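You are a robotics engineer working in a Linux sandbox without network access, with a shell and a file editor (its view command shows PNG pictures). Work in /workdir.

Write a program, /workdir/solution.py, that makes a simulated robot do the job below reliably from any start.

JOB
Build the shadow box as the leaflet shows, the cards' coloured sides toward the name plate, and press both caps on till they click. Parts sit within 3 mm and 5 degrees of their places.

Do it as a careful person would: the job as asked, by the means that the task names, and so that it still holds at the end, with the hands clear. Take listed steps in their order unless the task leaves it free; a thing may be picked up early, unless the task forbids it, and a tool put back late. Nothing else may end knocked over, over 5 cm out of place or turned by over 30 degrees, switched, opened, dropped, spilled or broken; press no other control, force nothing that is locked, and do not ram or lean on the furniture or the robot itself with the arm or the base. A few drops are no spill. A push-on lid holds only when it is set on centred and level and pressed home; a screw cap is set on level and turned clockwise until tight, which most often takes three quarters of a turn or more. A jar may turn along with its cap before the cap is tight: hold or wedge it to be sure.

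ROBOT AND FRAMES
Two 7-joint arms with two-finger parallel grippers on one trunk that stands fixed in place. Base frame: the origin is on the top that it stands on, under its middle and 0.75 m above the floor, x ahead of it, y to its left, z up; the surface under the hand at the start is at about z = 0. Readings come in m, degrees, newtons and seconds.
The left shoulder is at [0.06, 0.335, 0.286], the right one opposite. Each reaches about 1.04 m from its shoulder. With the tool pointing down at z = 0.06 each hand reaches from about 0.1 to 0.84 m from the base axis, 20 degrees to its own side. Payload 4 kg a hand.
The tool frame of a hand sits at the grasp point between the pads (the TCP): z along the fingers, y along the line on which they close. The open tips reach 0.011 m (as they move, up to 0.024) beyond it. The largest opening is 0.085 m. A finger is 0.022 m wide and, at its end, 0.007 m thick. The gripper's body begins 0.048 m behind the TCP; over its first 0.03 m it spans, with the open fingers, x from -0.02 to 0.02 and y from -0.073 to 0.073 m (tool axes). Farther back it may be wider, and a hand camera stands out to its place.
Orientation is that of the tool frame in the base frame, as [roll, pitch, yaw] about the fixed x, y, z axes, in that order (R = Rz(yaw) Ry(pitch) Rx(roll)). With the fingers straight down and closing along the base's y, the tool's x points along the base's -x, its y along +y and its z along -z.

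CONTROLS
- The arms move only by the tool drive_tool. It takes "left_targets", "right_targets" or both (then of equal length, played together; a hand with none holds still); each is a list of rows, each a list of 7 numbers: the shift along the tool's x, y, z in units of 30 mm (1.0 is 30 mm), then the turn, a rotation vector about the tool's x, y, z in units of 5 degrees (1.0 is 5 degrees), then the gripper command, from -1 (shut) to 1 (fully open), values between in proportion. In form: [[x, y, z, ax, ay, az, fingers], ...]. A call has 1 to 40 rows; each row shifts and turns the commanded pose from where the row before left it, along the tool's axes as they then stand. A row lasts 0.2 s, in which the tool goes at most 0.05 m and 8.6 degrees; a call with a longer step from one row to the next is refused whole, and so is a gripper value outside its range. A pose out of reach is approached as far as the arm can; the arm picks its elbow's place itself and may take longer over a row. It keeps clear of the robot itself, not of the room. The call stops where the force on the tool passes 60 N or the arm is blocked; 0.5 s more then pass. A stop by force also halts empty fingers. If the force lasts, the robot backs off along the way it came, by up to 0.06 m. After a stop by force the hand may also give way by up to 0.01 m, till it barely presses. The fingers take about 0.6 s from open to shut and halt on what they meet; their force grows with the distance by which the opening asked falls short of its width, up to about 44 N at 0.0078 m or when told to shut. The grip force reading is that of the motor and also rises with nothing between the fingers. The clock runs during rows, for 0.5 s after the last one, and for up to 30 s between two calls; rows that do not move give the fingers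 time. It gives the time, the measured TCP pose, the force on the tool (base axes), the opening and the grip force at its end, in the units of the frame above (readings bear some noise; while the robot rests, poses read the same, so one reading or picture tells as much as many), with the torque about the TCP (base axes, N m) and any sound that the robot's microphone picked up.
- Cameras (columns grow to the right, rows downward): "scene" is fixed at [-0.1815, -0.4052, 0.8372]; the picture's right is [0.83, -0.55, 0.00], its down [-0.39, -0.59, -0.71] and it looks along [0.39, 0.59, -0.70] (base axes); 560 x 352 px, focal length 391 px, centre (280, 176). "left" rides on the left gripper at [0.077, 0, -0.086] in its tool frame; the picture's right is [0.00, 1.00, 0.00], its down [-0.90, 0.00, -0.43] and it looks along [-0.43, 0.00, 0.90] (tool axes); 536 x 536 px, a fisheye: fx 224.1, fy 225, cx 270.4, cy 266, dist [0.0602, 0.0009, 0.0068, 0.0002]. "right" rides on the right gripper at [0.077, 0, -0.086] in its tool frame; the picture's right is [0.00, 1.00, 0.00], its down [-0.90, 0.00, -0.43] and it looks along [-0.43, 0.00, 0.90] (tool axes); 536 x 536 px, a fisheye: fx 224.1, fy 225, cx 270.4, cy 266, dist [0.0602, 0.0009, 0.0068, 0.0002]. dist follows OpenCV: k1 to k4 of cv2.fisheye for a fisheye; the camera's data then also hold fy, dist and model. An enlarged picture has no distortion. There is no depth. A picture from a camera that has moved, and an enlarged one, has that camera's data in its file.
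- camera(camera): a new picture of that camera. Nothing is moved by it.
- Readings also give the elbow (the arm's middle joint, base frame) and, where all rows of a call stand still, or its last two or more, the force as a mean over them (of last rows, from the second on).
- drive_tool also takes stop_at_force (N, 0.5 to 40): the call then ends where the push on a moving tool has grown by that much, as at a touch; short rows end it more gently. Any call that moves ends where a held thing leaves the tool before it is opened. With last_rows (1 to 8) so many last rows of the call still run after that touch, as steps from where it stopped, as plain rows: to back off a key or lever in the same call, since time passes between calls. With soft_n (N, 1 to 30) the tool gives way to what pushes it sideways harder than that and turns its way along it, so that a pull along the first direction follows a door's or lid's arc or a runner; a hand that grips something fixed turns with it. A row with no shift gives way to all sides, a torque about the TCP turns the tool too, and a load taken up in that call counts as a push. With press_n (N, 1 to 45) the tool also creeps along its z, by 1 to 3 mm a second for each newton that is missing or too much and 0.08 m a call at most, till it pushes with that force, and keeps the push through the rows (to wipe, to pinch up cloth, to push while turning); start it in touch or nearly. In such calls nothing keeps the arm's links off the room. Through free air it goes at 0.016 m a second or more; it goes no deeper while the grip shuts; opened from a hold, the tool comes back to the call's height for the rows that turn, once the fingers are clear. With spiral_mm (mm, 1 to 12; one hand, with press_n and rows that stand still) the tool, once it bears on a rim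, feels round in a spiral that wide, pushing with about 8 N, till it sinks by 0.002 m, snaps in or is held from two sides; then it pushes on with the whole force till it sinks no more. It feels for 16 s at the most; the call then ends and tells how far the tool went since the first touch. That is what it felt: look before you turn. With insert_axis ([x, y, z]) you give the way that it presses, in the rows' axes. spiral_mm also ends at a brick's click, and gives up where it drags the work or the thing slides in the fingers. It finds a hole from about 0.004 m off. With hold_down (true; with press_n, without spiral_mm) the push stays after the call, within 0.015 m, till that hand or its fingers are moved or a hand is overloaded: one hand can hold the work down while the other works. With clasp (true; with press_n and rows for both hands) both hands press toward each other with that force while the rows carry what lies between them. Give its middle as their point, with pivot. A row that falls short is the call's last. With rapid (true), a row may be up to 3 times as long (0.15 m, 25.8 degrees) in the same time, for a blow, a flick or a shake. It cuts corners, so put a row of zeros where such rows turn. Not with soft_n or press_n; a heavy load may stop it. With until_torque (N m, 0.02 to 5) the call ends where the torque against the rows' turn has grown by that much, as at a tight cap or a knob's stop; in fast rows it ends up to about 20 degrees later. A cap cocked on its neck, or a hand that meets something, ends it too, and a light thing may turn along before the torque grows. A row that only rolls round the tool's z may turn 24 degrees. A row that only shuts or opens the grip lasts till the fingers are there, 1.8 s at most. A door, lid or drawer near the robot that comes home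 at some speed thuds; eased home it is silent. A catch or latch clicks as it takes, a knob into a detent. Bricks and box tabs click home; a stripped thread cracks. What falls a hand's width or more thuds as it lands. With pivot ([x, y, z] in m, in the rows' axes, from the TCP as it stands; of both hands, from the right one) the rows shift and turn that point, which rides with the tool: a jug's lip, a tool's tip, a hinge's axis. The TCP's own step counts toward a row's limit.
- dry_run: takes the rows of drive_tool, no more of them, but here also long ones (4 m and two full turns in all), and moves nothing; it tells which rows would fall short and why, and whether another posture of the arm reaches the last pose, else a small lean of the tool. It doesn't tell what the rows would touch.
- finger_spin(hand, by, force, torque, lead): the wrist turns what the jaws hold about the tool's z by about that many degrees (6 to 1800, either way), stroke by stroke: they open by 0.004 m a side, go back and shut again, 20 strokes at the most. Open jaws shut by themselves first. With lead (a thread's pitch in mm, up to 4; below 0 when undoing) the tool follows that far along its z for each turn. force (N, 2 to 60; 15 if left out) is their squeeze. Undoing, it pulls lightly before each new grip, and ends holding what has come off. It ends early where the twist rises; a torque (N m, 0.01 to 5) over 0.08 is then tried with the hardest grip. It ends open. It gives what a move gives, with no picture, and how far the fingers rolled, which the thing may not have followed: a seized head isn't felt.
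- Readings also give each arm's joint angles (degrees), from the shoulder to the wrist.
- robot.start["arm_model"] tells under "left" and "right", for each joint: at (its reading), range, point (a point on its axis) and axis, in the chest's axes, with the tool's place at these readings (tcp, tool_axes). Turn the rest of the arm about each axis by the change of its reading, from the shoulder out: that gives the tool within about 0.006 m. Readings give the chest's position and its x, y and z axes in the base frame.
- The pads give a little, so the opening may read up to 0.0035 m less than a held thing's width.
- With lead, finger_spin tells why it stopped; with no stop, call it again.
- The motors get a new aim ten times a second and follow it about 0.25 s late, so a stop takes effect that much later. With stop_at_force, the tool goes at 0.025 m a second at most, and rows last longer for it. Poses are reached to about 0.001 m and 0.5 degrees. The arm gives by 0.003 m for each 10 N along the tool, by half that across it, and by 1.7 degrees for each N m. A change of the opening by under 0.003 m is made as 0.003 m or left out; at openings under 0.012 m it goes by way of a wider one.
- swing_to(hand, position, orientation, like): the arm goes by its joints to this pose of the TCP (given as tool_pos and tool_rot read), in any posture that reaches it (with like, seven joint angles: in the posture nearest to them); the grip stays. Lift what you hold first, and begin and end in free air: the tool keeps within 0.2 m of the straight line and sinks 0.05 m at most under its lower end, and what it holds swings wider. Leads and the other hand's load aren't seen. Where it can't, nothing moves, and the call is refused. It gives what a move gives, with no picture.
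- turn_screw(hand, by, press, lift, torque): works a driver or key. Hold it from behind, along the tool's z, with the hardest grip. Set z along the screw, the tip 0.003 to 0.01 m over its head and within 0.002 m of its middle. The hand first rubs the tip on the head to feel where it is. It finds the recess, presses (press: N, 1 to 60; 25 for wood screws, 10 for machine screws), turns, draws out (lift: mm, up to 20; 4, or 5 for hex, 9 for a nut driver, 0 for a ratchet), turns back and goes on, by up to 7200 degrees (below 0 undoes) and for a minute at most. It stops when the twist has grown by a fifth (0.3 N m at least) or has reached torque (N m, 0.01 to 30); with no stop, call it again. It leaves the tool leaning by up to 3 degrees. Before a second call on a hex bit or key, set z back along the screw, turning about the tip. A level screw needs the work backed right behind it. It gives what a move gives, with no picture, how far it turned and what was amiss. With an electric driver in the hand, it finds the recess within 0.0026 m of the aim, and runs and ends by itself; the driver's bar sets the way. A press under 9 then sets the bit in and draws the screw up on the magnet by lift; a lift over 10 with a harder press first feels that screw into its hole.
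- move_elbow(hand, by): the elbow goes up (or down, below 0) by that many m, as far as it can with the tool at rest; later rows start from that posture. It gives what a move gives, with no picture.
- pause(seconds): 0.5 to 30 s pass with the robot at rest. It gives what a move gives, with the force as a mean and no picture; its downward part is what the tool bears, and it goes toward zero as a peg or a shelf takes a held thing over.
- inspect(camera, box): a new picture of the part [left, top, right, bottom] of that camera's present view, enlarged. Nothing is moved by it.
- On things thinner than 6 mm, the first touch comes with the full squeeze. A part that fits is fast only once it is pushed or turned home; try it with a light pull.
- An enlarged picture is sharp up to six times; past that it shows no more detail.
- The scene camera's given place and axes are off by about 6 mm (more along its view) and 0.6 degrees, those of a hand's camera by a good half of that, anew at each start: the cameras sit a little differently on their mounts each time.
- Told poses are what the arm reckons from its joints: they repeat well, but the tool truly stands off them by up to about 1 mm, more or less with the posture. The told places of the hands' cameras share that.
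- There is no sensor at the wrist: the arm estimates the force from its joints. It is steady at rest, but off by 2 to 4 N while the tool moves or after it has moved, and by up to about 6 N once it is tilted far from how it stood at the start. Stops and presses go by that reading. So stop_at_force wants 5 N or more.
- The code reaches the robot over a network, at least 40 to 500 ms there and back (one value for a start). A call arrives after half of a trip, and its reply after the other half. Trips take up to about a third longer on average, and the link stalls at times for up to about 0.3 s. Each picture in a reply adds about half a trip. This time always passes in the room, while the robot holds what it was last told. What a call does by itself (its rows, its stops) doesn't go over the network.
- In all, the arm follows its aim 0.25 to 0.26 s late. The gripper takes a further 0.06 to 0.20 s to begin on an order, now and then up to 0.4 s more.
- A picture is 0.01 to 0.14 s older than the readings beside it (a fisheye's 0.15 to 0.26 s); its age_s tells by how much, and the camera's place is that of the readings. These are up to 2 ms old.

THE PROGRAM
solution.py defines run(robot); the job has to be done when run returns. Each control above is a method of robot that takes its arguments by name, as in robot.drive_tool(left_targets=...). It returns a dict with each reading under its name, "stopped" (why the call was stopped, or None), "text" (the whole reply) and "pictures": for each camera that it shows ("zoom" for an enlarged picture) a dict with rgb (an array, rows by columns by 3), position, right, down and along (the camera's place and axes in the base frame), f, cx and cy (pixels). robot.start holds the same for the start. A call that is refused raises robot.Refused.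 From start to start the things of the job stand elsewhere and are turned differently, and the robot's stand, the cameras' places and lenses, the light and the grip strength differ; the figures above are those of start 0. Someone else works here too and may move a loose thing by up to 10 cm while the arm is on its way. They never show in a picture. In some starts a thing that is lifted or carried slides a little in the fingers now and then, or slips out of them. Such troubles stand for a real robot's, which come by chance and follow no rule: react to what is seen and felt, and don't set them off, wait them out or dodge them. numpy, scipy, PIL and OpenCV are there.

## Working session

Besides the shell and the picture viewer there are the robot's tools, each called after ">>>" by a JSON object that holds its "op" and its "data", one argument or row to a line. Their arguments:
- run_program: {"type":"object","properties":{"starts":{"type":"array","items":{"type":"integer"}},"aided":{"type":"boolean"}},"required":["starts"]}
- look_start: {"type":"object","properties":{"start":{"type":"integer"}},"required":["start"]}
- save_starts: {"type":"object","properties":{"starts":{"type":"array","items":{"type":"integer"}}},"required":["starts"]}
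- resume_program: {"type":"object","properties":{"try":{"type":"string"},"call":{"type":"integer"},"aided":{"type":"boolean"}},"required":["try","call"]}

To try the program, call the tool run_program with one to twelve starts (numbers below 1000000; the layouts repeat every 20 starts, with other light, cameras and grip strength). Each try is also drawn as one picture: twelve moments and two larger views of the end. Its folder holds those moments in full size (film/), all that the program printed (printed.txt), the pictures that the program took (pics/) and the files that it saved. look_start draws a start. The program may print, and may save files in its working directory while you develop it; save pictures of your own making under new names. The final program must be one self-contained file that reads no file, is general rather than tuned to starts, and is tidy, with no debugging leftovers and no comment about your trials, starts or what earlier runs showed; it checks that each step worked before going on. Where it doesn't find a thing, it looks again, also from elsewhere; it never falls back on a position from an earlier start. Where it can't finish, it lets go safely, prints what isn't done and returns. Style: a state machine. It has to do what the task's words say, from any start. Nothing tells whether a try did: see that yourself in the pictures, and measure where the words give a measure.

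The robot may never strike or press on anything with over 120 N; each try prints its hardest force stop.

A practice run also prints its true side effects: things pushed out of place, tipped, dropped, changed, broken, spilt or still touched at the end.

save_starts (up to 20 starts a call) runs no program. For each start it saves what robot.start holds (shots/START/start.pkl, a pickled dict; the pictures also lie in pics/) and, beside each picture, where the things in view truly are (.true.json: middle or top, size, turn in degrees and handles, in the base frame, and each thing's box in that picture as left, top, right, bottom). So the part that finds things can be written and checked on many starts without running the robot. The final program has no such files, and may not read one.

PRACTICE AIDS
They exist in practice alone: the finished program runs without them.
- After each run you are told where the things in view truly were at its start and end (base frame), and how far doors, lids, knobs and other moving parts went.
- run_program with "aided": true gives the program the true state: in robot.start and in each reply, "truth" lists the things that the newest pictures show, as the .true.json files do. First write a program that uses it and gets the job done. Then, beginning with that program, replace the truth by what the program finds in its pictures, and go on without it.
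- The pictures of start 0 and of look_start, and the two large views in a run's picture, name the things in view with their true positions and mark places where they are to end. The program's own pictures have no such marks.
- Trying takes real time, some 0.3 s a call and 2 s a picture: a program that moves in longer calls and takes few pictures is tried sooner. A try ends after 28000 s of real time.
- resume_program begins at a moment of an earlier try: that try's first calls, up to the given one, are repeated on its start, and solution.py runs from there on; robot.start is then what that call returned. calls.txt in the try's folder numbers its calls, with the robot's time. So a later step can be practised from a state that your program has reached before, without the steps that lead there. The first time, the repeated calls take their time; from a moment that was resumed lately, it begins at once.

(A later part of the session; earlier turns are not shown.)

```bash
cd /workdir && cat src/60_job.py
```

```text
# ------------------------------------------------------------------ the job

TABLE = (0.05, 0.6, -0.6, 0.65)
PATIENCE = 7
LOOKOUTS = [(0.3, -0.27), (0.27, 0.0), (0.32, 0.3), (0.3, -0.45), (0.3, 0.5)]


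class Job:
    """The state machine. Each state is a method that gives the next state, or raises Trouble."""

    def __init__(self, robot):
        self.robot, self.room, readings = robot, Room(), dict(robot.start)
        self.hands = left, right = [Hand(robot, side, readings, self.room) for side in ("left", "right")]
        left.other, right.other = right, left
        self.cards, self.roof = [Card(name) for name in CARD_NAMES], Roof()
        self.caps = first, second = Cap("first cap"), Cap("second cap")
        first.twin, second.twin = second, first
        self.frame = self.stand = self.plan = None
        self.stand_places = {}
        self.at_seat = False

    @property
    def open_parts(self):
        return [part for part in (*self.cards, self.roof, *self.caps) if not part.fitted]

    @property
    def part(self):
        return self.open_parts[0]

    @property
    def target(self):
        return self.frame @ self.plan.seat

    @property
    def holding(self):
        return self.part.held is not None and self.plan.hand.gap > self.part.width / 2

    def run(self):
        state = self.next_part
        while state is not None:
            try:
                step(state)
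                state = state()
            except (Trouble, self.robot.Refused) as trouble:
                note(traceback.format_exc())
                state = self.setback(trouble, self.draw_back if self.holding else self.look_again)
        self.wind_up()

    def setback(self, reason, remedy):
        """Gives the state that mends a failed step, or None once the part has failed too often."""
        print(f"{self.part.name}: {reason}")
        self.part.troubles += 1
        return remedy if self.part.troubles <= PATIENCE else None

    def next_part(self):
        if not self.open_parts:
            return None
        if self.frame is None:
            return self.find_frame
        if not all(hand.calibrated for hand in self.hands):
            return self.calibrate
        if self.part.pose is None:
            return {Card: self.find_cards, Roof: self.find_roof, Cap: self.find_caps}[type(self.part)]
        return self.reach

    # Finding things

    def watch(self, spot, distance, sight=-Z, spread=25 * DEG):
        """Brings a hand to where its camera sees a spot, that of the spot's side if it can. Gives the hand, or None."""
        for hand in self.hands[::1 if spot[1] > 0.15 else -1]:
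            hand.other.park()
            with contextlib.suppress(Trouble):
                hand.visit(hand.vantages(spot, distance, sight, spread))
                return hand
        return None

    def overviews(self, first):
        """Brings a hand to one lookout after another, beginning with the nearest to y = first. Yields the hand and the spot."""
        for x, y in sorted(LOOKOUTS, key=lambda spot: abs(spot[1] - first)):
            spot = np.array([x, y, 0.0])
            hand = self.watch(spot, 0.5)
            if hand is not None:
                yield hand, spot

    def find_frame(self):
        for hand, _ in self.overviews(0.0):
            for _, guess in search(hand.look(), FRAME_LAYERS, np.arange(0, 360, 4) * DEG, TABLE, count=3):
                seen = lock_frame(hand.look(apply(guess, FRAME_BOX * [1.15, 1.15, 1])), guess, (0, np.pi))
                if seen is not None:
                    self.frame = levelled(seen, 0)
                    return self.next_part
        raise Trouble("the frame is nowhere to be seen")

    def calibrate(self):
        """Looks at the frame from several sides, and finds from that how the camera sits on the hand."""
        hand = min(self.hands, key=lambda hand: (hand.calibrated, hand.parked))
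        hand.other.park()
        tools, sightings = [], []
        for sight in ((0, 0, -1), (0.3, 0, -1), (-0.15, 0.3, -1), (-0.15, -0.3, -1)):
            places = hand.vantages(self.frame[:3, 3] + WALL_TOP * Z, 0.27, np.array(sight), 15 * DEG)
            places.sort(key=lambda T: sum(apart(T, tool)[1] < 65 * DEG for tool in tools))
            with contextlib.suppress(Trouble):
                hand.visit(places)
                seen = lock_frame(hand.look(apply(self.frame, FRAME_BOX)), self.frame)
                if seen is not None:
                    tools.append(hand.tool)
                    sightings.append(inv(hand.tool @ hand.camera) @ seen)
                    hand.camera, self.frame = solve_mount(hand.told_camera, self.frame, tools, sightings)
        if len(tools) < 3:
            return self.setback(f"the {hand.side} camera doesn't see the frame well", self.find_frame)
        hand.calibrated = True
        return self.next_part

    def stand_guesses(self, cards):
        """Where the stand may be: first where it was seen last, then wherever a lookout shows its like."""
        if self.stand is not None:
            yield self.stand
        places = [self.stand_places[card] for card in cards if card in self.stand_places]
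        layers = stand_layers(places or np.arange(-3, 4) * STAND_PITCH)
        for hand, _ in self.overviews(0.3):
            hits = search(hand.look(), layers, np.arange(0, 360, 2) * DEG, TABLE, count=40)
            _, guess = max(hits, key=lambda hit: (apart(hit[1], self.frame)[0] > 0.16, hit[0]))
            view = hand.look(apply(raised(guess, STAND_TOP), STAND_BOX * 1.25))
            yaws = yaw_of(guess) + np.arange(-8, 9) * DEG
            yield raised(search(view, layers, yaws, around(guess, 0.2), cell=2 * MM)[0][1], STAND_TOP)

    def survey(self, stand):
        """Looks at the stand from two sides, and closely at each card on it. Gives what `read_card` tells of each."""
        views, readings = [], []
        for lean in (0.22, -0.22):
            hand = self.watch(stand[:3, 3], 0.28, lean * stand[:3, 1] - Z, 12 * DEG)
            if hand is None:
                return []
            views.append(hand.look(apply(stand, STAND_BOX)))
        for T in standing_cards(views, stand):
            close = hand.look([T[:3, 3]])
            facings = [read_card([close] + views, T @ turn(Z, yaw), 3 * MM) for yaw in (0, np.pi)]
            readings.append({name: min((facing[name] for facing in facings), key=lambda reading: reading[0]) for name in CARD_NAMES})
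            note("edge", untwist(inv(stand) @ T) * S6, np.array([m for m, _ in readings[-1].values()]))
        return readings

    def find_cards(self):
        """Finds the cards that are left on the stand: their places, their colours and the way they face."""
        cards = [card for card in self.cards if not card.fitted]
        for stand in self.stand_guesses(cards):
            readings = [[reading[card.colour] for card in cards] for reading in self.survey(stand)]
            misses = np.reshape([miss + 0.5 * (off_stand(T) > MM) for row in readings for miss, T in row], (-1, len(cards)))
            found = {cards[column]: readings[row][column][1]
                     for row, column in zip(*linear_sum_assignment(np.minimum(misses, 3))) if misses[row, column] < 3}
            if cards[0] in found:
                for card in cards:
                    card.pose = found.get(card)
                self.stand, self.stand_places = stand, {card: (inv(stand) @ T)[1, 3] for card, T in found.items()}
                self.room.parts_end = max(stand[0, 3] + 0.15, self.frame[0, 3] + 0.1)
                return self.reach
        raise Trouble("it isn't on the stand")

    def seek_roof(self, rest, first):
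        """The pose of the roof, which rests at about that height."""
        for hand, _ in self.overviews(first):
            for _, guess in search(hand.look(), roof_layers(rest), np.arange(0, 180, 4) * DEG, TABLE, count=3):
                guess = raised(guess, rest)
                seen = lock_roof(hand.look(apply(guess, ROOF_RIM * 1.3)), guess)
                if seen is not None:
                    return seen
        raise Trouble("the roof is nowhere to be seen")

    def find_roof(self):
        self.roof.pose = self.seek_roof(ROOF_REST, -0.3)
        return self.reach

    def find_roofed_frame(self):
        seen = levelled(self.seek_roof(WALL_TOP, self.frame[1, 3]), 0)
        self.frame = min((seen, seen @ turn(Z, np.pi)), key=lambda T: apart(T, self.frame)[1])
        return self.next_part

    def find_caps(self):
        caps = [cap for cap in self.caps if not cap.fitted]
        for hand, middle in self.overviews(-0.3):
            view = hand.look(middle + box_corners((-0.22, -0.26, 0), (0.22, 0.26, 0)))
            spots = [T[:3, 3] for score, T in search(view, CAP_LAYERS, [0], TABLE, count=8, cell=1.5 * MM)
                     if score > 0.22 and not covered(view, self.frame, T[:3, 3])]
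            board = lock_board(view, shift(*spots[0])) if spots else None
            found = []
            for spot in spots[:4]:
                if len(found) < len(caps) and all(np.linalg.norm((T[:3, 3] - spot)[:2]) > 15 * MM for T in found):
                    hand = self.watch(spot, 0.3, spread=35 * DEG)
                    T = hand and lock_cap(hand.look(spot + 2.4 * CAP_BOX * [1, 1, 0.4]), spot, 0.0 if board is None else yaw_of(board))
                    found += [] if T is None else [T]
            note('caps', [untwist(T) * S6 for T in found])
            for cap, T in itertools.zip_longest(caps, sorted(found, key=tilt_of)):
                cap.pose, cap.clutter = T, np.zeros((0, 3)) if board is None else apply(board, board_outline(Z)[:, :3])
            if found:
                return self.reach
        raise Trouble("it is nowhere to be seen")

    # Bringing a part to the frame

    def reach(self):
        """Brings a hand over the next part, in a posture from which it can carry the part all the way."""
        part = self.part
        self.room.parts_end = max(self.room.parts_end, part.pose[0, 3] + 0.04)
        for plan in make_plans(self.hands, part, self.frame):
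            hand = plan.hand
            hand.other.park()
            hand.opening = part.opening
            with contextlib.suppress(Trouble):
                hand.travel(part.lift(part.approach + 0.02) @ part.pose @ plan.grip, plan.joints)
                if hand.in_reach(plan.route(self.frame)):
                    self.plan = plan
                    return self.pick
            note('refused')
            part.refused.add(plan.key)
        raise Trouble("no hand can carry it to its place")

    def pick(self):
        part, plan, hand = self.part, self.plan, self.plan.hand
        hand.set_opening(part.opening)
        part.pose = part.seen_near(hand, part.pose)
        if part.pose is None:
            raise Trouble("it isn't where it was")
        grasp = part.pose @ plan.grip
        hand.settle(part.lift(part.approach) @ grasp, [(0, 0, finger_reach(0))])
        if hand.move(part.lift(-part.approach) @ hand.aim, speed=0.02, stop_at_force=8):
            if apart(hand.tool, grasp)[0] > 3.5 * MM:
                part.refused.add(plan.key)
                raise Trouble("something is in the fingers' way")
            hand.go(part.lift(1.5 * MM) @ hand.aim)
        held = inv(hand.tool) @ part.pose
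        hand.set_opening(0)
        note('gap', hand.gap)
        if not part.width / 2 < hand.gap < part.width + 2 * MM:
            raise Trouble("the fingers missed it")
        part.held = held
        hand.go(part.lift(0.03) @ hand.aim, speed=0.06, rest=0)
        hand.go(plan.over(part.pose, part.up) @ inv(held), rest=0)
        return self.carry

    def carry(self):
        plan, hand = self.plan, self.plan.hand
        hand.go(*plan.way(hand.aim @ inv(plan.grip), plan.hover(self.frame) @ inv(self.part.held) @ inv(plan.grip)))
        return self.line_up

    def line_up(self):
        """Measures the frame and the part in the fingers afresh, and brings the part right over its seat."""
        part, plan, hand = self.part, self.plan, self.plan.hand
        if not self.holding:
            raise Trouble("it has slipped out")
        frame = part.frame_seen(hand, self.frame, plan.seat)
        if frame is None:
            return self.setback("the frame isn't where it was", self.follow_frame)
        self.frame = frame
        held = part.seen_in(hand)
        if held is None:
            raise Trouble("it doesn't show in the fingers")
        part.held, self.at_seat = held, True
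        hand.go(plan.over(self.target) @ inv(held), speed=0.1, rest=0)
        return {Card: self.insert_card, Roof: self.lay_roof, Cap: self.set_cap}[type(part)]

    # Fitting it

    def lower_to(self, height, speed, force=7):
        """Lowers the held part till it is that far above its seat, or till it touches. Gives how far short it stays."""
        hand = self.plan.hand

        def short():
            return (hand.tool @ self.part.held)[2, 3] - self.target[2, 3] - height

        hand.move(raised(hand.aim, -short()), speed=speed, stop_at_force=force)
        note('short', short() * 1e3)
        if not self.holding:
            raise Trouble("it has slipped out")
        return short()

    def swung(self):
        """Whether the part has turned in the fingers, as it does when it catches on something."""
        before, now = self.part.held, self.part.seen_lowered(self.plan.hand)
        if now is not None and apart(before, now)[1] > 2.5 * DEG:
            self.part.held = now
        return now is None or self.part.held is now

    def insert_card(self):
        card, hand, mouth = self.part, self.plan.hand, WALL_TOP - FLOOR
        hand.settle(raised(self.target, mouth + 10 * MM) @ inv(card.held), apply(card.held, CARD_CORNERS[::2]))
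        if self.lower_to(mouth - 14 * MM, 0.025) > 3 * MM or self.swung():
            raise Trouble("it catches on the mouth of its slot")
        if all(self.lower_to(self.plan.let_go_height + 1.5 * MM, 0.1, force) > 12 * MM for force in (7, 12)):
            raise Trouble("it sticks in its slot")
        return self.let_go

    def lay_roof(self):
        roof, hand = self.part, self.plan.hand
        holes = [(x, 0, 0) for x in (-PIN_X, PIN_X)]
        hand.settle(raised(self.target, PIN_TOP - WALL_TOP + 8 * MM) @ inv(roof.held), apply(roof.held, holes))
        if self.lower_to(1 * MM, 0.015) > 3 * MM or self.swung():
            raise Trouble("it catches on a pin")
        return self.let_go

    def set_cap(self):
        cap, hand = self.part, self.plan.hand
        hand.heard = hand.other.heard = ""
        hand.settle(raised(self.target, PIN_TOP - ROOF_TOP + 8 * MM) @ inv(cap.held), [cap.held[:3, 3]])
        tips = apply(inv(cap.held), [(x, 0, finger_reach(cap.width)) for x in (-11 * MM, 11 * MM)])
        height = max(2.5 * MM, 1.5 * MM - tips[:, 2].min())
        if self.lower_to(height, 0.01) > 2 * MM:
            hand.press(6, 1 * MM, spiral_mm=4, insert_axis=(-Z @ hand.aim[:3, :3]).tolist())
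            if self.lower_to(height, 0.01) > 2 * MM:
                raise Trouble("it catches on its pin")
        return self.let_go

    def let_go(self):
        part, hand = self.part, self.plan.hand
        hand.set_opening(part.loose)
        part.held = None
        hand.go(raised(hand.aim, 0.05))
        hand.set_opening(part.opening)
        return self.check_seat

    def check_seat(self):
        """Looks whether the part sits in its place, from elsewhere if need be. One that sits awry is taken up again."""
        part, self.at_seat = self.part, False
        seen = part.seen_placed(self.plan.hand, self.target)
        for distance in (0.2, 0.26):
            if seen is None:
                hand = self.watch(self.target[:3, 3], distance, spread=35 * DEG)
                seen = hand and part.seen_placed(hand, self.target)
        if seen is None:
            raise Trouble("it isn't in its place")
        if not part.sits(seen, self.target):
            part.pose, part.opening = seen, part.loose
            return self.setback("it sits awry", self.reach)
        if isinstance(part, Cap):
            return self.press_cap
        part.fitted = True
        return self.next_part

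    def press_cap(self):
        """Presses the cap home with the shut fingertips, harder and harder till it clicks."""
        cap, crown, self.at_seat = self.part, apply(self.target, CAP_HEIGHT * Z), True
        choices = []
        for hand, heading, lean in itertools.product(self.hands, np.arange(12) * 30 * DEG, np.array([0, 10, -10]) * DEG):
            T = tips_at(crown, heading, lean)
            strain = hand.strain([raised(T, 0.05), T], hand.obstacles(False))[0]
            choices.append((strain + 3 * abs(lean) + hand.parked + 0.1 * apart(hand.aim, T)[1], hand, T))
        _, hand, T = min(choices, key=lambda choice: choice[0])
        hand.other.park()
        hand.opening = 0.0
        hand.travel(raised(T, 0.03))
        seen = cap.seen_near(hand, self.target)
        if seen is None or not cap.sits(seen, self.target):
            raise Trouble("it isn't on its pin")
        T[:2, 3] += seen[:2, 3] - self.target[:2, 3]
        for force in (15, 25, 35):
            hand.settle(raised(T, 8 * MM), [(0, 0, finger_reach(0))])
            hand.move(raised(hand.aim, -10 * MM), speed=0.01, stop_at_force=6)
            hand.press(force, 12 * MM)
            note('press', force, hand.heard)
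            if "snap" in hand.heard + hand.other.heard:
                hand.go(raised(T, 0.03))
                cap.twin.seats = [seat for seat in cap.twin.seats if seat[0, 3] * self.plan.seat[0, 3] < 0]
                cap.fitted, cap.pose, self.at_seat = True, None, False
                return self.next_part
        raise Trouble("it doesn't click")

    # Recovering and ending

    def lift_clear(self):
        hand = self.plan.hand
        lowest = apply(hand.aim @ self.part.held, self.part.corners)[:, 2].min()
        hand.go(raised(hand.aim, max(0.0, CARRY_HEIGHT - lowest)), speed=0.08)

    def draw_back(self):
        """Lifts the held part clear, to try again."""
        self.lift_clear()
        return self.carry

    def look_again(self):
        """With nothing in the fingers: takes the hands up and forgets where the part was."""
        part = self.part
        part.pose = part.held = None
        for hand in self.hands:
            if hand.opening < part.loose:
                hand.set_opening(part.loose)
            hand.rise()
        return self.check_seat if self.at_seat else self.next_part

    def follow_frame(self):
        """Finds the frame anew. A card leaves the camera its view; the roof or a cap is put back first."""
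        if isinstance(self.part, Card):
            seen = lock_frame(self.plan.hand.look(), self.frame)
            self.frame = self.frame if seen is None else levelled(seen, 0)
            return self.carry
        self.put_back()
        return self.find_roofed_frame if self.roof.fitted else self.find_frame

    def put_back(self):
        part, plan, hand = self.part, self.plan, self.plan.hand
        self.lift_clear()
        hand.go(*plan.way(hand.aim @ inv(plan.grip), plan.over(part.pose, part.up) @ inv(part.held) @ inv(plan.grip), back=True))
        hand.move(part.lift(MM) @ part.pose @ inv(part.held), speed=0.1, stop_at_force=7)
        hand.set_opening(part.opening)
        part.held, self.at_seat = None, False

    def wind_up(self):
        """Sets down what is still held, takes the hands clear and tells what is left undone."""
        if self.open_parts and self.holding:
            with contextlib.suppress(Trouble, self.robot.Refused):
                self.put_back()
        for hand in self.hands:
            with contextlib.suppress(self.robot.Refused):
                if self.open_parts:
                    hand.set_opening(max(hand.opening, self.part.opening))
                hand.rise()
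        if self.open_parts:
            print("Not fitted:", ", ".join(part.name for part in self.open_parts))
        else:
            print("The shadow box is built, and both caps have clicked.")


def run(robot):
    Job(robot).run()
```

```bash
cd /workdir && cat src/42_cards.py src/10_geometry.py
```

```text
# ------------------------------------------------------------------ the cards
# A card's axes: x along its top edge, y toward its white back, the origin in the middle of the top edge.

CARD_HALF, CARD_HEIGHT, CARD_THICKNESS = 80 * MM, 110 * MM, 3 * MM
BACK = CARD_THICKNESS / 2
CARD_CORNERS = np.array([(x, 0, z) for x in (-CARD_HALF, CARD_HALF) for z in (-CARD_HEIGHT, 0)])
STAND_PITCH, STAND_FLOOR = 36 * MM, 8 * MM
STAND_TOP = STAND_FLOOR + CARD_HEIGHT
STAND_BOX = box_corners((-0.115, -0.14, 0), (0.115, 0.14, 0))
# The leaflet's order, from the back slot to the name plate: each colour's hue and its least and greatest saturation.
CARD_COLOURS = {"blue": (207, 0.18, 0.6), "pink": (346, 0.12, 0.36), "orange": (24, 0.48, 0.9), "red": (358, 0.38, 0.85),
                "purple": (278, 0.27, 0.8), "teal": (179, 0.14, 0.9), "gold": (48, 0.16, 0.8)}
CARD_NAMES = list(CARD_COLOURS)


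def white_from(name):
    """Where the white layer begins: the sky is printed on white card, the others are of two layers."""
    return -BACK if name == "blue" else 0.0


def stand_layers(places):
    """The looks of the stand, with cards at the given distances from its middle."""
    return [(STAND_TOP, "line", 0.7, [(-0.078, 0.078, y - 0.002, y + 0.002) for y in places]),
            (STAND_FLOOR, "vivid", 0.3, [(-0.088, 0.088, -0.123, 0.123)])]


def white_ridge(view, T, xs, ys):
    """How much whiter than its two sides the picture is, on a grid in the x-y plane of T; masked where it is hidden."""
    points = apply(T, np.dstack([*np.meshgrid(xs, ys, indexing="ij"), np.zeros((len(xs), len(ys)))]))
    middle, left, right = (view.sample(view.project(points + side * MM * T[:3, 1]), view.image[..., 3]) for side in (0, -2.2, 2.2))
    return np.ma.array(np.clip(middle - np.maximum(left, right), -10, 60), mask=~view.shows(points))


def white_lines(view, T, sideways, slant, count):
    """The plainest white lines in the x-y plane of T that run within `slant` of its x axis, as poses along them."""
    step = 0.25 * MM
    xs, slopes = np.arange(-70, 71, 2) * MM, np.arange(-slant, slant, 0.2 * DEG)
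    ys = np.arange(-sideways - xs[-1] * slant, sideways + xs[-1] * slant, step)
    ridge = ndimage.uniform_filter1d(white_ridge(view, T, xs, ys).filled(0), 5, axis=1)
    shifts = np.round(np.outer(slopes, xs) / step).astype(int)
    strength = np.array([np.mean([np.roll(row, -n) for row, n in zip(ridge, moves)], 0) for moves in shifts])
    strength[:, np.abs(ys) > sideways] = -np.inf
    lines = []
    for _ in range(count):
        slope, place = np.unravel_index(strength.argmax(), strength.shape)
        lines.append(T @ shift(y=ys[place]) @ turn(Z, slopes[slope]))
        strength[:, np.abs(ys - ys[place]) < 4 * MM] = -np.inf
    return lines


def fit_top_edge(view, guess, front):
    """Moves a card sideways till the white layer of its top edge fits. Gives the pose and the share that fits."""
    outline = np.vstack([edge((-CARD_HALF, y, 0), (CARD_HALF, y, 0), side * Y, LESS_WHITE, 3 * MM, 6 * MM)
                         for y, side in ((front, -1), (BACK, 1))])
    return fit_outline(view, lambda _: outline, [guess], [0, MM, 0, 0, 0, DEG], (1, 1, 1))


def colour_miss(colour, hue, least, most):
    """How unlike a hue within a range of saturations a colour is; about 1 for a fair match."""
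    red, green, blue = colour / colour.max()
    tint = complex(red - (green + blue) / 2, 0.866 * (green - blue)) * np.exp(-1j * hue * DEG)
    tint *= np.ptp([red, green, blue]) / max(abs(tint), 1e-6)
    return min(abs(tint - np.clip(tint.real, least, most)) / (0.02 + 0.1 * abs(tint)), 5.0)


def back_miss(colour):
    """The same for a card's white back, which may look warm in the light from the stand, but never cool."""
    red, _, blue = colour = colour / colour.max()
    return np.clip(max((np.ptp(colour) - 0.24) / 0.06, (blue - red - 0.06) / 0.05), 0, 5)


def card_miss(view, T, name):
    """How unlike the named card, with its coloured side toward -y, the card at T looks. 0 to 1 is a fair match."""
    def colour(y, z):
        points = apply(T, [(x, y, z) for x in np.linspace(-0.07, 0.07, 40)])
        seen = view.shows(points)
        return np.median(view.colours(points[seen] if seen.any() else points), 0) + 1

    eye, white = apply(inv(T), view.eye), colour(BACK / 2, 0)
    layer = colour(-0.55 * BACK, 0) / white
    if white_from(name) == 0:
        # A white back in the shade has nearly the hue of gold, but it is darker.
        layer = colour_miss(layer, *CARD_COLOURS[name]) + (name == "gold") * ramp(layer.max(), 0.85, 0.6)
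    else:
        layer = min(5.0, np.abs(np.log(layer)).max() / 0.05)
    face = colour(np.copysign(BACK, eye[1]), -6 * MM) / white
    face = colour_miss(face, *CARD_COLOURS[name]) if eye[1] < 0 else back_miss(face)
    weight = ramp(abs(eye[1]) / eye[2], 0.1, 0.25)
    return (layer + weight * face) / (1 + weight)


def read_card(views, guess, sideways):
    """Traces the top edge near a guess in the first view.

    Gives for each of the leaflet's cards how unlike it that card looks, and its pose if it is that one.
    """
    line = white_lines(views[0], guess, sideways, 3 * DEG, 1)[0]
    fits = {front: [fit_top_edge(views[0], line @ shift(y=y), front) for y in (-BACK / 2, 0)] for front in (0.0, -BACK)}

    def reading(name, T, share):
        miss = np.average([card_miss(view, T, name) for view in views], weights=[view.focal[0] for view in views])
        return miss + 4 * ramp(share, 0.7, 0.2), T

    return {name: min((reading(name, *fit) for fit in fits[white_from(name)]), key=lambda pair: pair[0]) for name in CARD_NAMES}


# Cards on the stand, seen from two sides

def top_edge(views, first, second):
    """The top edge of a card that shows as the first line in one view and as the second in the other, or None."""
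    normal = np.cross(first[:3, 0], first[:3, 3] - views[0].eye)
    rays = apply(second, np.outer((-CARD_HALF, CARD_HALF), X)) - views[1].eye
    ends = views[1].eye + rays * ((views[0].eye - views[1].eye) @ normal / (rays @ normal))[:, None]
    if not np.all((ends[:, 2] > STAND_TOP - 0.02) & (ends[:, 2] < STAND_TOP + 0.045)):
        return None
    along, xs = unit(ends[1] - ends[0]), np.arange(-135, 135, 0.5) * MM
    across = unit(np.cross(Z, along))
    line = pose(np.column_stack([along, across, np.cross(along, across)]), ends.mean(0))
    white = np.ma.array([white_ridge(view, line, xs, np.array([-0.4, 0, 0.4]) * MM).max(1) > 20 for view in views])
    middle = xs[ndimage.uniform_filter1d((white - 0.5).filled(0).sum(0), np.sum(np.abs(xs) < CARD_HALF), mode="constant").argmax()]
    return line @ shift(x=middle) if white[:, np.abs(xs - middle) < CARD_HALF].mean(1).filled(0).min() > 0.6 else None


def standing_cards(views, stand):
    """The poses of the cards whose top edges show in both views, whichever way they face."""
    lines = [enumerate(white_lines(view, stand, 0.165, 12 * DEG, 12), 12 * i) for i, view in enumerate(views)]
    edges = [({i, j}, top_edge(views, first, second)) for (i, first), (j, second) in itertools.product(*lines)]
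    cards, explained = [], set()
    for pair, T in sorted((entry for entry in edges if entry[1] is not None), key=lambda entry: off_stand(entry[1])):
        if not pair & explained:
            in_slot = off_stand(T) < 7 * MM
            explained |= pair if in_slot else set()
            cards.append(levelled(T, STAND_TOP) if in_slot else leaning(views, T))
    return cards


def off_stand(T):
    """How far a card's top edge is from the height that it has in a slot of the stand."""
    return np.abs(apply(T, CARD_CORNERS[1::2])[:, 2] - STAND_TOP).max()


def leaning(views, T):
    """The pose of a card that doesn't stand in its slot, turned about its top edge till its ends show where they should."""
    ends = np.vstack([edge((x, 0, -0.005), (x, 0, -0.075), unit(x * X), ANY_STEP) for x in (-CARD_HALF, CARD_HALF)])

    def evidence(angle):
        return np.mean([find_edges(view, T @ turn(X, angle), ends, 1.2 * MM, 5)[-1] for view in views]) + 0.15 * (angle == 0)

    return T @ turn(X, max(np.arange(-30, 31) * DEG, key=evidence))


# A card seen edge-on from beyond one end, as the hand that takes it sees it

def corners_from(eye):
    """A card's bottom and top corners at the end that is nearer to the eye, and the top corner at its far end."""
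    end = np.copysign(CARD_HALF, eye[0])
    return np.array([(end, 0, -CARD_HEIGHT), (end, 0, 0), (-end, 0, 0)])


def sight_angles(eye, points):
    return np.arctan2(points[..., 0] - eye[0], eye[2] - points[..., 2])


def corner_marks(view, T, corner):
    """The sight angles near a corner's at which the look of the card's edge changes sharply, each with what it is worth."""
    eye = apply(inv(T), view.eye)
    distance, expected = np.linalg.norm(corner - eye), sight_angles(eye, corner)
    angles = expected + np.arange(-0.03, 0.03, 0.5 * distance / view.focal[0]) / distance
    rays = np.column_stack([np.sin(angles), 0 * angles, -np.cos(angles)])
    to_top = eye[2] / np.maximum(-rays[:, 2], 0.05)
    to_end = (abs(eye[0]) - CARD_HALF) / np.maximum(-np.sign(eye[0]) * rays[:, 0], 1e-3)
    depths = np.maximum(to_top, np.minimum(to_end, np.linalg.norm(corners_from(eye)[0] - eye)))
    places = eye * [1, 0, 1] + depths[:, None] * rays

    def steps(y):
        look = np.log(view.colours(apply(T, places[:, None] + np.linspace(y - 0.45, y + 0.45, 7)[:, None] * MM * Y)).mean(1) + 30)
        sharp, soft = (ndimage.gaussian_filter1d(look, width, axis=0, order=1) for width in (2.5, 9))
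        return np.linalg.norm(sharp - soft, axis=1)

    strength = np.hypot(steps(-0.7), steps(0.7))
    peaks = (strength == ndimage.maximum_filter1d(strength, 25)) & view.shows(apply(T, places))
    noise = np.percentile(strength, 35) + 1e-4
    if corner[2] < 0 or (eye[0] - corner[0]) * corner[0] < 0:
        # Where the card ends, a step that runs on to both sides belongs to what lies behind it.
        strength = strength - 1.4 * ndimage.maximum_filter1d(np.minimum(steps(-3.2), steps(3.2)), 9)
    worth = np.log(np.clip(strength / noise, 1, 25))
    rank = np.where(peaks, worth - np.abs(angles - expected) * distance / 0.015, -np.inf)
    return [(angles[i], worth[i]) for i in np.argsort(-rank)[:4] if peaks[i] and worth[i] > 1]


def fit_corners(view, guess, corners, slack, pivot=0 * X):
    """Moves a card within its plane till its corners lie on marks.

    slack is the expected slide along its x and z and the expected swing about the pivot.
    Gives the pose and which of the corners were found.
    """
    eye = apply(inv(guess), view.eye)
    scale, order = np.linalg.norm(corners - eye, axis=1) / (0.2 * MM), np.sign(eye[0])

    def moved(v):
        return shift(*pivot + (v[0] * slack[0], 0, v[1] * slack[1])) @ turn(Y, v[2] * slack[2]) @ shift(*-pivot)

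    fits = []
    for marks in itertools.product(*(corner_marks(view, guess, corner) + [(np.nan, 0.8)] for corner in corners)):
        angles, worth = np.transpose(marks)
        found = np.isfinite(angles)
        if np.all(order * np.diff(angles[found]) < -0.3 * DEG):
            fit = least_squares(lambda v: np.r_[v, ((sight_angles(eye, apply(moved(v), corners)) - angles) * scale)[found]], np.zeros(3))
            fits.append((fit.cost - worth.sum(), guess @ moved(fit.x), found))
    return min(fits, key=lambda fit: fit[0])[1:]


def fit_sides(view, guess, front):
    """Moves a card out of its plane till its two sides and the line between its layers fit. Gives the pose and the share."""
    def outline(eye):
        half, (bottom, near, far) = BACK + 0.05 * MM, corners_from(eye)
        sides = box_outline((-CARD_HALF, -half, -CARD_HEIGHT), (CARD_HALF, half, 0), eye, ANY_STEP, 2 * MM)
        sides[sides[:, 1] > 0, 9:] = DARKER
        layers = [edge(near, end, -Y, LESS_WHITE, 2.5 * MM) for end in (far, bottom) if front == 0]
        return np.vstack([sides[sides[:, 4] == 0]] + layers)

    return fit_outline(view, outline, [guess], [0, 0.5 * MM, 0, 0.7 * DEG, 0, 0.7 * DEG], (1, 0.6, 0.4))


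def pinched(held):
    """The pose in the tool's axes that a card takes when the fingers shut on it."""
    normal = np.sign(held[1, 1]) * Y
    along = unit(held[:3, 0] * [1, 0, 1])
    return pose(np.column_stack([along, normal, np.cross(along, normal)]), held[:3, 3] * [1, 0, 1])
import contextlib
import itertools

import cv2
import numpy as np
from scipy import ndimage
from scipy.optimize import least_squares, linear_sum_assignment
from scipy.spatial.transform import Rotation

MM = 0.001
DEG = np.pi / 180
X, Y, Z = np.eye(3)


# ------------------------------------------------------------------ geometry

def pose(rotation=None, position=(0, 0, 0)):
    T = np.eye(4)
    if rotation is not None:
        T[:3, :3] = rotation
    T[:3, 3] = position
    return T


def shift(x=0.0, y=0.0, z=0.0):
    return pose(None, (x, y, z))


def turn(axis, angle):
    return pose(cv2.Rodrigues(np.asarray(axis, float) * angle)[0])


def twist(v):
    """The pose made of a shift v[:3] and a rotation vector v[3:]."""
    return pose(cv2.Rodrigues(np.asarray(v[3:], float))[0], v[:3])


def untwist(T):
    return np.r_[T[:3, 3], Rotation.from_matrix(T[:3, :3]).as_rotvec()]


def inv(T):
    return pose(T[:3, :3].T, -T[:3, :3].T @ T[:3, 3])


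def apply(T, points):
    return np.asarray(points, float) @ T[:3, :3].T + T[:3, 3]


def flat(x, y, z, yaw):
    return shift(x, y, z) @ turn(Z, yaw)


def yaw_of(T):
    return np.arctan2(T[1, 0], T[0, 0])


def tilt_of(T):
    return np.arccos(np.clip(T[2, 2], -1, 1))


def levelled(T, z):
    return flat(T[0, 3], T[1, 3], z, yaw_of(T))


def raised(T, height):
    return shift(z=height) @ T


def at_height(T, z):
    return raised(T, z - T[2, 3])


def apart(A, B):
    """Distance and angle between two poses."""
    v = untwist(inv(A) @ B)
    return np.linalg.norm(v[:3]), np.linalg.norm(v[3:])


def between(start, goal, step, turn_step):
    """Evenly spaced poses on the straight way from start to goal, goal included."""
    distance, angle = apart(start, goal)
    count = int(max(1, np.ceil(distance / step), np.ceil(angle / turn_step)))
    v = untwist(inv(start) @ goal)
    return [start @ twist(v * (i + 1) / count) for i in range(count)]


def wrap(angle):
    return (angle + np.pi) % (2 * np.pi) - np.pi


def unit(v):
    return v / (np.linalg.norm(v, axis=-1, keepdims=True) + 1e-12)


def box_corners(low, high):
    return np.array([[x, y, z] for x in (low[0], high[0]) for y in (low[1], high[1]) for z in (low[2], high[2])])


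FINGERS_DOWN = turn(X, np.pi)
```

```bash
cd /workdir && cat src/20_view.py src/30_edges.py src/40_parts.py
```

```text
# ------------------------------------------------------------------ pictures

class View:
    """A picture and the camera that took it. For a hand's camera, `tool` and `gap` tell where the fingers are."""

    def __init__(self, picture, camera=None, tool=None, gap=0.0):
        rgb = np.asarray(picture["rgb"], np.float32)
        self.image = np.dstack([rgb, rgb.min(2)])
        axes = np.column_stack([picture["right"], picture["down"], picture["along"]])
        self.pose = pose(Rotation.from_matrix(axes).as_matrix(), picture["position"]) if camera is None else camera
        self.tool, self.gap = tool, gap
        self.focal = np.array([picture["f"], picture.get("fy", picture["f"])])
        self.centre = np.array([picture["cx"], picture["cy"]]) - 0.5
        self.dist = picture.get("dist")
        self.size = np.array(rgb.shape[1::-1])

    @property
    def eye(self):
        return self.pose[:3, 3]

    def pixels(self, local):
        """Pixels of points given in the camera's axes."""
        if self.dist is None:
            return self.centre + self.focal * local[..., :2] / np.maximum(local[..., 2:], 1e-4)
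        radius = np.linalg.norm(local[..., :2], axis=-1, keepdims=True) + 1e-12
        angle = np.arctan2(radius, local[..., 2:])
        bent = angle * (1 + sum(k * angle ** (2 * i + 2) for i, k in enumerate(self.dist)))
        return self.centre + self.focal * local[..., :2] * bent / radius

    def directions(self, pixels):
        """Rays through pixels, in the camera's axes."""
        plane = (np.asarray(pixels, float) - self.centre) / self.focal
        if self.dist is None:
            return unit(np.concatenate([plane, np.ones_like(plane[..., :1])], -1))
        bent = np.linalg.norm(plane, axis=-1, keepdims=True) + 1e-12
        angle = bent
        for _ in range(12):
            angle = (angle + bent / (1 + sum(k * angle ** (2 * i + 2) for i, k in enumerate(self.dist)))) / 2
        return np.concatenate([plane / bent * np.sin(angle), np.cos(angle)], -1)

    def project(self, points):
        return self.pixels(apply(inv(self.pose), points))

    def on_level(self, pixels, z):
        """Where the rays through pixels meet the height z."""
        rays = self.directions(pixels) @ self.pose[:3, :3].T
        return self.eye + rays * (z - self.eye[2]) / np.minimum(rays[..., 2:], -1e-3)

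    def inside(self, pixels, margin=1):
        return np.all((pixels >= margin) & (pixels <= self.size - 1 - margin), axis=-1)

    def sample(self, pixels, image=None):
        image = self.image if image is None else image
        where = [pixels[..., 1], pixels[..., 0]]
        if image.ndim == 2:
            return ndimage.map_coordinates(image, where, order=1, mode="nearest")
        return np.stack([self.sample(pixels, image[..., c]) for c in range(image.shape[2])], -1)

    def colours(self, points):
        return self.sample(self.project(points))[..., :3]

    def shows(self, points):
        """Which points lie within the picture and not behind the hand's own fingers."""
        local = apply(inv(self.pose), points)
        seen = self.inside(self.pixels(local), 3) & (unit(local)[..., 2] > (0.1 if self.dist is None else 0.45))
        if self.tool is not None:
            eye, points = apply(inv(self.tool), self.eye), apply(inv(self.tool), points)
            share = (eye[0] - 13 * MM) / np.maximum(eye[0] - points[..., 0], 1e-6)
            crossing = eye + (points - eye) * np.minimum(share, 10)[..., None]
            behind_tips = finger_reach(self.gap) + 3 * MM - crossing[..., 2]
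            sideways = np.abs(crossing[..., 1])
            beside = sideways > self.gap / 2 + 10 * MM + 0.8 * behind_tips
            through = 1.3 * sideways < self.gap / 2 + 0.15 * np.maximum(behind_tips - 40 * MM, 0)
            seen &= (share > 1) | (behind_tips < 0) | beside | (through & (behind_tips < 74 * MM))
        return seen

    def tones(self):
        """Maps of what the picture's pixels look like, measured against the table's grey."""
        rgb = cv2.GaussianBlur(self.image[..., :3], (0, 0), 0.7)
        brightness = rgb.mean(2)
        plain = (np.ptp(rgb, axis=2) < 0.3 * brightness) & (brightness > 70) & (rgb.max(2) < 250)
        grey = np.median(rgb[plain], 0) if plain.mean() > 0.02 else np.full(3, 170.0)
        red, green, blue = np.moveaxis(rgb / grey, 2, 0) + 0.02
        level = (red + green + blue) / 3
        yellowish = ramp(green / red, 0.62, 0.70) * ramp(green / red, 1.08, 1.0) * ramp(level, 0.2, 0.35)
        vivid = ramp(1 - np.minimum(np.minimum(red, green), blue) / np.maximum(np.maximum(red, green), blue), 0.14, 0.28)
        white = self.image[..., 3] / grey.mean()
        return {"dark": ramp(level, 0.75, 0.6) * (1 - vivid),
                "pale": ramp(level, 0.6, 0.75) * (1 - vivid),
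                "vivid": vivid * ramp(level, 0.1, 0.25),
                "wood": yellowish * ramp(blue / red, 0.86, 0.74),
                "gold": ramp(green / red, 0.62, 0.70) * ramp(green / red, 1.2, 1.1) * ramp(blue / green, 0.72, 0.54),
                "line": ramp(cv2.morphologyEx(white, cv2.MORPH_TOPHAT, np.ones((5, 5))), 0.05, 0.35)}


def ramp(value, zero, one):
    return np.clip((value - zero) / (one - zero), 0, 1)


def finger_reach(gap):
    """How far the fingertips stand beyond the TCP at an opening."""
    return 24 * MM - 13 * MM * (gap / 0.085) ** 2


def around(T, half):
    return T[0, 3] - half, T[0, 3] + half, T[1, 3] - half, T[1, 3] + half


def search(view, layers, yaws, area, count=1, cell=2.5 * MM):
    """The best places for a thing that stands level, as (score, pose) pairs.

    Each layer is (height, tone, weight, rectangles); a rectangle is (x0, x1, y0, y1) in the thing's axes. The score is
    the weighted mean of the tones over the rectangles.
    """
    tones = view.tones()
    xs, ys = np.arange(area[0], area[1], cell), np.arange(area[2], area[3], cell)
    grid = np.stack(np.meshgrid(xs, ys), -1)
    half = int(max(np.hypot(max(map(abs, r[:2])), max(map(abs, r[2:]))) for layer in layers for r in layer[3]) / cell) + 2
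    fine = (np.arange(3 * (2 * half + 1)) - 3 * half - 1) * cell / 3
    plans = []
    for z, tone, weight, rectangles in layers:
        points = np.dstack([grid, np.full(grid.shape[:2], z)])
        plan = np.where(view.shows(points), view.sample(view.project(points), tones[tone]), 0.25)
        stencil = sum(np.outer((fine >= y0) & (fine <= y1), (fine >= x0) & (fine <= x1)) for x0, x1, y0, y1 in rectangles)
        stencil = cv2.resize((stencil > 0).astype(np.float32), (2 * half + 1,) * 2, interpolation=cv2.INTER_AREA)
        plans.append((plan.astype(np.float32), stencil * weight / stencil.sum()))
    best, best_yaw = np.full(grid.shape[:2], -np.inf), np.zeros(grid.shape[:2])
    for yaw in yaws:
        spin = cv2.getRotationMatrix2D((half, half), -np.degrees(yaw), 1)
        score = sum(cv2.filter2D(plan, -1, cv2.warpAffine(stencil, spin, stencil.shape), borderType=cv2.BORDER_CONSTANT)
                    for plan, stencil in plans)
        best_yaw[score > best] = yaw
        best = np.maximum(best, score)
    found = []
    for _ in range(count):
        row, column = np.unravel_index(best.argmax(), best.shape)
        found.append((best[row, column], flat(xs[column], ys[row], 0, best_yaw[row, column])))
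        best[np.linalg.norm(grid - grid[row, column], axis=-1) < 14 * MM] = -np.inf
    return found


# ------------------------------------------------------------------ fitting outlines to pictures

# Colour steps across an edge, as weights on red, green, blue and the least of the three.
DARKER = np.array([-1.0, -1.0, -1.0, 0.0]) / 3
BLUER = np.array([0.0, 0.0, 1.0, 0.0])
LESS_WARM = np.array([-0.7, -0.3, 1.0, 0.0])
LESS_WHITE = np.array([0.0, 0.0, 0.0, -1.0])
ANY_STEP = np.zeros(4)


def edge(start, end, outward, step, spacing=3 * MM, trim=1 * MM):
    """Points on a straight edge, as rows of place, tangent, outward direction and the colour step outward."""
    start, end = np.array(start, float), np.array(end, float)
    length = np.linalg.norm(end - start)
    count = max(2, int((length - 2 * trim) / spacing) + 1)
    places = start + np.outer(np.linspace(trim, length - trim, count), unit(end - start))
    return np.hstack([places, np.tile(np.r_[unit(end - start), outward, step], (count, 1))])


def ring(centre, radius, step, count=20):
    """Points on a level circle, in the form that `edge` gives."""
    angle = np.arange(count) * 2 * np.pi / count
    outward = np.column_stack([np.cos(angle), np.sin(angle), 0 * angle])
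    return np.hstack([centre + radius * outward, np.cross(Z, outward), outward, np.tile(step, (count, 1))])


def box_outline(low, high, eye, step, spacing, trim=1 * MM):
    """The silhouette of a box, in the form that `edge` gives."""
    bounds, axes, edges = np.array([low, high], float), np.eye(3), []
    for along, (i, j) in itertools.product(range(3), itertools.product((0, 1), repeat=2)):
        a, b = (along + 1) % 3, (along + 2) % 3
        normals = (2 * i - 1) * axes[a], (2 * j - 1) * axes[b]
        start = bounds[0, along] * axes[along] + bounds[i, a] * axes[a] + bounds[j, b] * axes[b]
        facing = [normal @ (eye - start) > 0 for normal in normals]
        length = bounds[1, along] - bounds[0, along]
        if facing[0] != facing[1]:
            edges.append(edge(start, start + length * axes[along], normals[facing.index(False)], step,
                              min(spacing, length / 40), min(trim, length / 4)))
    return np.vstack(edges)


def find_edges(view, T, edges, reach, least=2.5):
    """Searches across each edge point, up to `reach` metres.

    Gives the pixels found, the edges' normals in the picture, the metres that a pixel spans there, and a mask.
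    """
    places, along, outward = apply(T, edges[:, :3]), edges[:, 3:6] @ T[:3, :3].T, edges[:, 6:9] @ T[:3, :3].T
    across = unit(np.cross(along, places - view.eye))
    across *= np.where(np.sum(across * outward, -1) < 0, -1, 1)[:, None]
    pixels = view.project(places)
    tangent = unit(view.project(places + 0.1 * MM * along) - pixels)
    normal = tangent[:, ::-1] * [1, -1]
    zoom = np.sum((view.project(places + 0.1 * MM * across) - pixels) * normal, -1) / (0.1 * MM)
    normal *= np.sign(zoom)[:, None]
    span = np.clip(reach * np.abs(zoom), 1.5, 40)
    steps = np.arange(-np.ceil(span.max()) - 4, np.ceil(span.max()) + 4.1, 0.5)
    line = pixels[:, None] + steps[:, None] * normal[:, None]
    profile = np.mean([view.sample(line + side * tangent[:, None]) for side in (-1.5, 0, 1.5)], 0)
    slope = 2 * ndimage.gaussian_filter1d(profile, 1.8, axis=1, order=1)
    signed = np.any(edges[:, 9:] != 0, axis=1)[:, None]
    strength = np.where(signed, np.einsum("nsc,nc->ns", slope, edges[:, 9:]), np.sqrt(np.mean(slope ** 2, -1)))
    left, middle, right = strength[:, :-2], strength[:, 1:-1], strength[:, 2:]
    offset = steps[1:-1] / span[:, None]
    merit = np.where((middle >= left) & (middle > right) & (np.abs(offset) <= 1), middle * (1 - 0.5 * offset ** 2), 0)
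    rows, best = np.arange(len(edges)), merit.argmax(1)
    a, b, c = left[rows, best], middle[rows, best], right[rows, best]
    peak = steps[best + 1] + 0.25 * np.clip((a - c) / np.minimum(a - 2 * b + c, -1e-6), -1, 1)
    found = pixels + peak[:, None] * normal
    return found, normal, 1 / np.maximum(np.abs(zoom), 1), (merit[rows, best] > least) & view.inside(found, 3)


def refine(view, outline, start, slack, reaches, hidden, least):
    """One fit of `fit_outline`."""
    slack = np.array(slack, float)
    free = np.flatnonzero(slack)
    change, share = np.zeros(6), 0.0
    for reach in np.array(reaches) * MM:
        T = start @ twist(change)
        edges = outline(apply(inv(T), view.eye))
        places = apply(T, edges[:, :3])
        edges = edges[view.shows(places) & (True if hidden is None else ~hidden(view, places))]
        if len(edges) < 8:
            return T, 0.0
        found, normal, scale, good = find_edges(view, T, edges, reach, least)
        if good.sum() < 8:
            return T, 0.0

        def misses(v):
            return (np.sum((view.project(apply(start @ twist(v), edges[:, :3])) - found) * normal, -1) * scale)[good]

        tolerance = np.maximum(reach / 4, 0.4 * scale[good])
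        for _ in range(5):
            miss = misses(change)
            jacobian = np.column_stack([(misses(change + 1e-5 * np.eye(6)[i]) - miss) / 1e-5 for i in free])
            weight = 1 / (1 + (miss / tolerance) ** 2) / (3 * tolerance) ** 2
            normal_matrix = jacobian.T @ (jacobian * weight[:, None]) + np.diag(slack[free] ** -2)
            change[free] -= np.linalg.solve(normal_matrix, jacobian.T @ (weight * miss) + change[free] / slack[free] ** 2)
        share = np.sum(np.abs(misses(change)) < 2 * tolerance) / len(edges)
    return start @ twist(change), share


def fit_outline(view, outline, starts, slack, reaches, hidden=None, least=2.5):
    """Moves a thing from each of the starts till its outline lies on the picture's edges, and keeps the best fit.

    outline(eye) gives the edges seen from a place in the thing's axes. slack is the expected error of a start along
    and about its own axes, 0 where it is known. reaches tells how many mm are searched in each round.
    hidden(view, points) marks points that can't be seen.
    Gives the pose and the share of its visible outline that was found where it belongs.
    """
    return max((refine(view, outline, start, slack, reaches, hidden, least) for start in starts), key=lambda fit: fit[1])


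def nudged(T, axes=(X, Y)):
    """A pose and its neighbours along the axes, as starts for a fit."""
    return [T] + [shift(*step * axis) @ T for axis in axes for step in (-4 * MM, 4 * MM)]


# ------------------------------------------------------------------ the frame
# Its axes: x across the walls, y from the name plate to the back, the origin on the table between the pins.

WALL_TOP, FLOOR, PIN_TOP = 126.5 * MM, 15.4 * MM, 142.5 * MM
WALL_OUT, WALL_END, APRON = 98 * MM, 72 * MM, 94.1 * MM
RIB_IN, RIB_OUT, RIB_HALF, RIB_END = 74.6 * MM, 80.8 * MM, 6.42 * MM, 70.85 * MM
SLOT_PITCH, PIN_X = 19 * MM, 89.5 * MM
RIB_SPANS = [(max(y - RIB_HALF, -RIB_END), min(y + RIB_HALF, RIB_END)) for y in (np.arange(8) - 3.5) * SLOT_PITCH]
RIB_SPANS[0], RIB_SPANS[-1] = (-RIB_END, RIB_SPANS[0][1]), (RIB_SPANS[-1][0], RIB_END)
FRAME_BOX = box_corners((-0.106, -0.082, 0.11), (0.106, 0.082, 0.14))
FRAME_LAYERS = [
    (WALL_TOP, "dark", 0.35, [(-0.096, -0.084, -0.07, 0.07), (0.084, 0.096, -0.07, 0.07)]),
    (WALL_TOP, "wood", 0.45, [(x - 0.003, x + 0.003, *span) for x in (-0.0777, 0.0777) for span in RIB_SPANS]),
    (WALL_TOP, "wood", -0.3, [(x - 0.003, x + 0.003, y - 0.002, y + 0.002)
                              for x in (-0.079, 0.079) for y in (np.arange(7) - 3) * SLOT_PITCH]),
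    (FLOOR, "wood", 0.2, [(-0.042, 0.042, -0.09, -0.073)])]


def frame_outline(eye):
    edges = []
    for side in (-1, 1):
        x = side * X
        if side * eye[0] < WALL_OUT:
            edges += [edge((side * WALL_OUT, end * 0.02, WALL_TOP), (side * WALL_OUT, end * 0.07, WALL_TOP), x, ANY_STEP, 5 * MM)
                      for end in (-1, 1)]
        edges += [edge((side * 0.083, end * WALL_END, WALL_TOP), (side * 0.097, end * WALL_END, WALL_TOP), end * Y, ANY_STEP)
                  for end in (-1, 1) if end * eye[1] < WALL_END]
        inner, outer = side * RIB_IN, side * RIB_OUT
        for near, far in RIB_SPANS:
            edges += [edge((outer, near, WALL_TOP), (outer, far, WALL_TOP), x, DARKER, 4 * MM, 2 * MM),
                      edge((inner, near, WALL_TOP), (inner, far, WALL_TOP), -x, DARKER, 8 * MM, 3 * MM),
                      edge((inner, near, WALL_TOP), (outer, near, WALL_TOP), -Y, DARKER, trim=2 * MM),
                      edge((inner, far, WALL_TOP), (outer, far, WALL_TOP), Y, DARKER, trim=2 * MM)]
        edges.append(ring(np.array([side * PIN_X, 0, PIN_TOP]), 2 * MM, DARKER, 8))
    return np.vstack(edges)


def covered(view, frame, point):
    """Whether the frame stands on the line of sight to a point."""
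    local = apply(inv(frame), np.linspace(point, view.eye, 60))
    return bool(np.any(np.all(np.abs(local) < (WALL_OUT + 0.01, APRON + 0.005, PIN_TOP + 0.015), axis=1)))


def slot_pose(index):
    """Where the middle of a card's top edge belongs; slot 0 is at the back."""
    return shift(y=(3 - index) * SLOT_PITCH, z=FLOOR + CARD_HEIGHT)


def lock_frame(view, guess, spins=(0,)):
    """The frame's pose with all six freedoms, from a guess that may be a rib's width off; None where no frame fits."""
    def fit(starts):
        return fit_outline(view, frame_outline, starts, [8 * MM] * 3 + [0.6 * DEG] * 2 + [3 * DEG], (5, 3, 1.5, 0.8, 0.5))

    T, share = fit([guess])
    if share < 0.88:
        yaws = yaw_of(guess) + np.add.outer(spins, np.arange(-12, 13, 2) * DEG).ravel()
        T, share = fit([guess] + [T for _, T in search(view, FRAME_LAYERS, yaws, around(guess, 0.16), 3, 2 * MM)])
    return T if share > 0.55 else None


def solve_mount(told, frame, tools, sightings):
    """The camera's pose on the tool and the frame's pose that agree best with the frame's poses as the camera saw them."""
    top = shift(z=WALL_TOP)

    def unpack(v):
        return told @ twist(v[:6]), frame @ flat(v[6], v[7], 0, v[8])

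    def misses(v):
        camera, placed = unpack(v)
        seen = [untwist(inv(placed @ top) @ tool @ camera @ sighting @ top) / np.repeat([0.5 * MM, 0.1 * DEG], 3)
                for tool, sighting in zip(tools, sightings)]
        return np.concatenate(seen + [v[:6] / np.repeat([4 * MM, 0.4 * DEG], 3)])

    return unpack(least_squares(misses, np.zeros(9), x_scale=MM).x)
```

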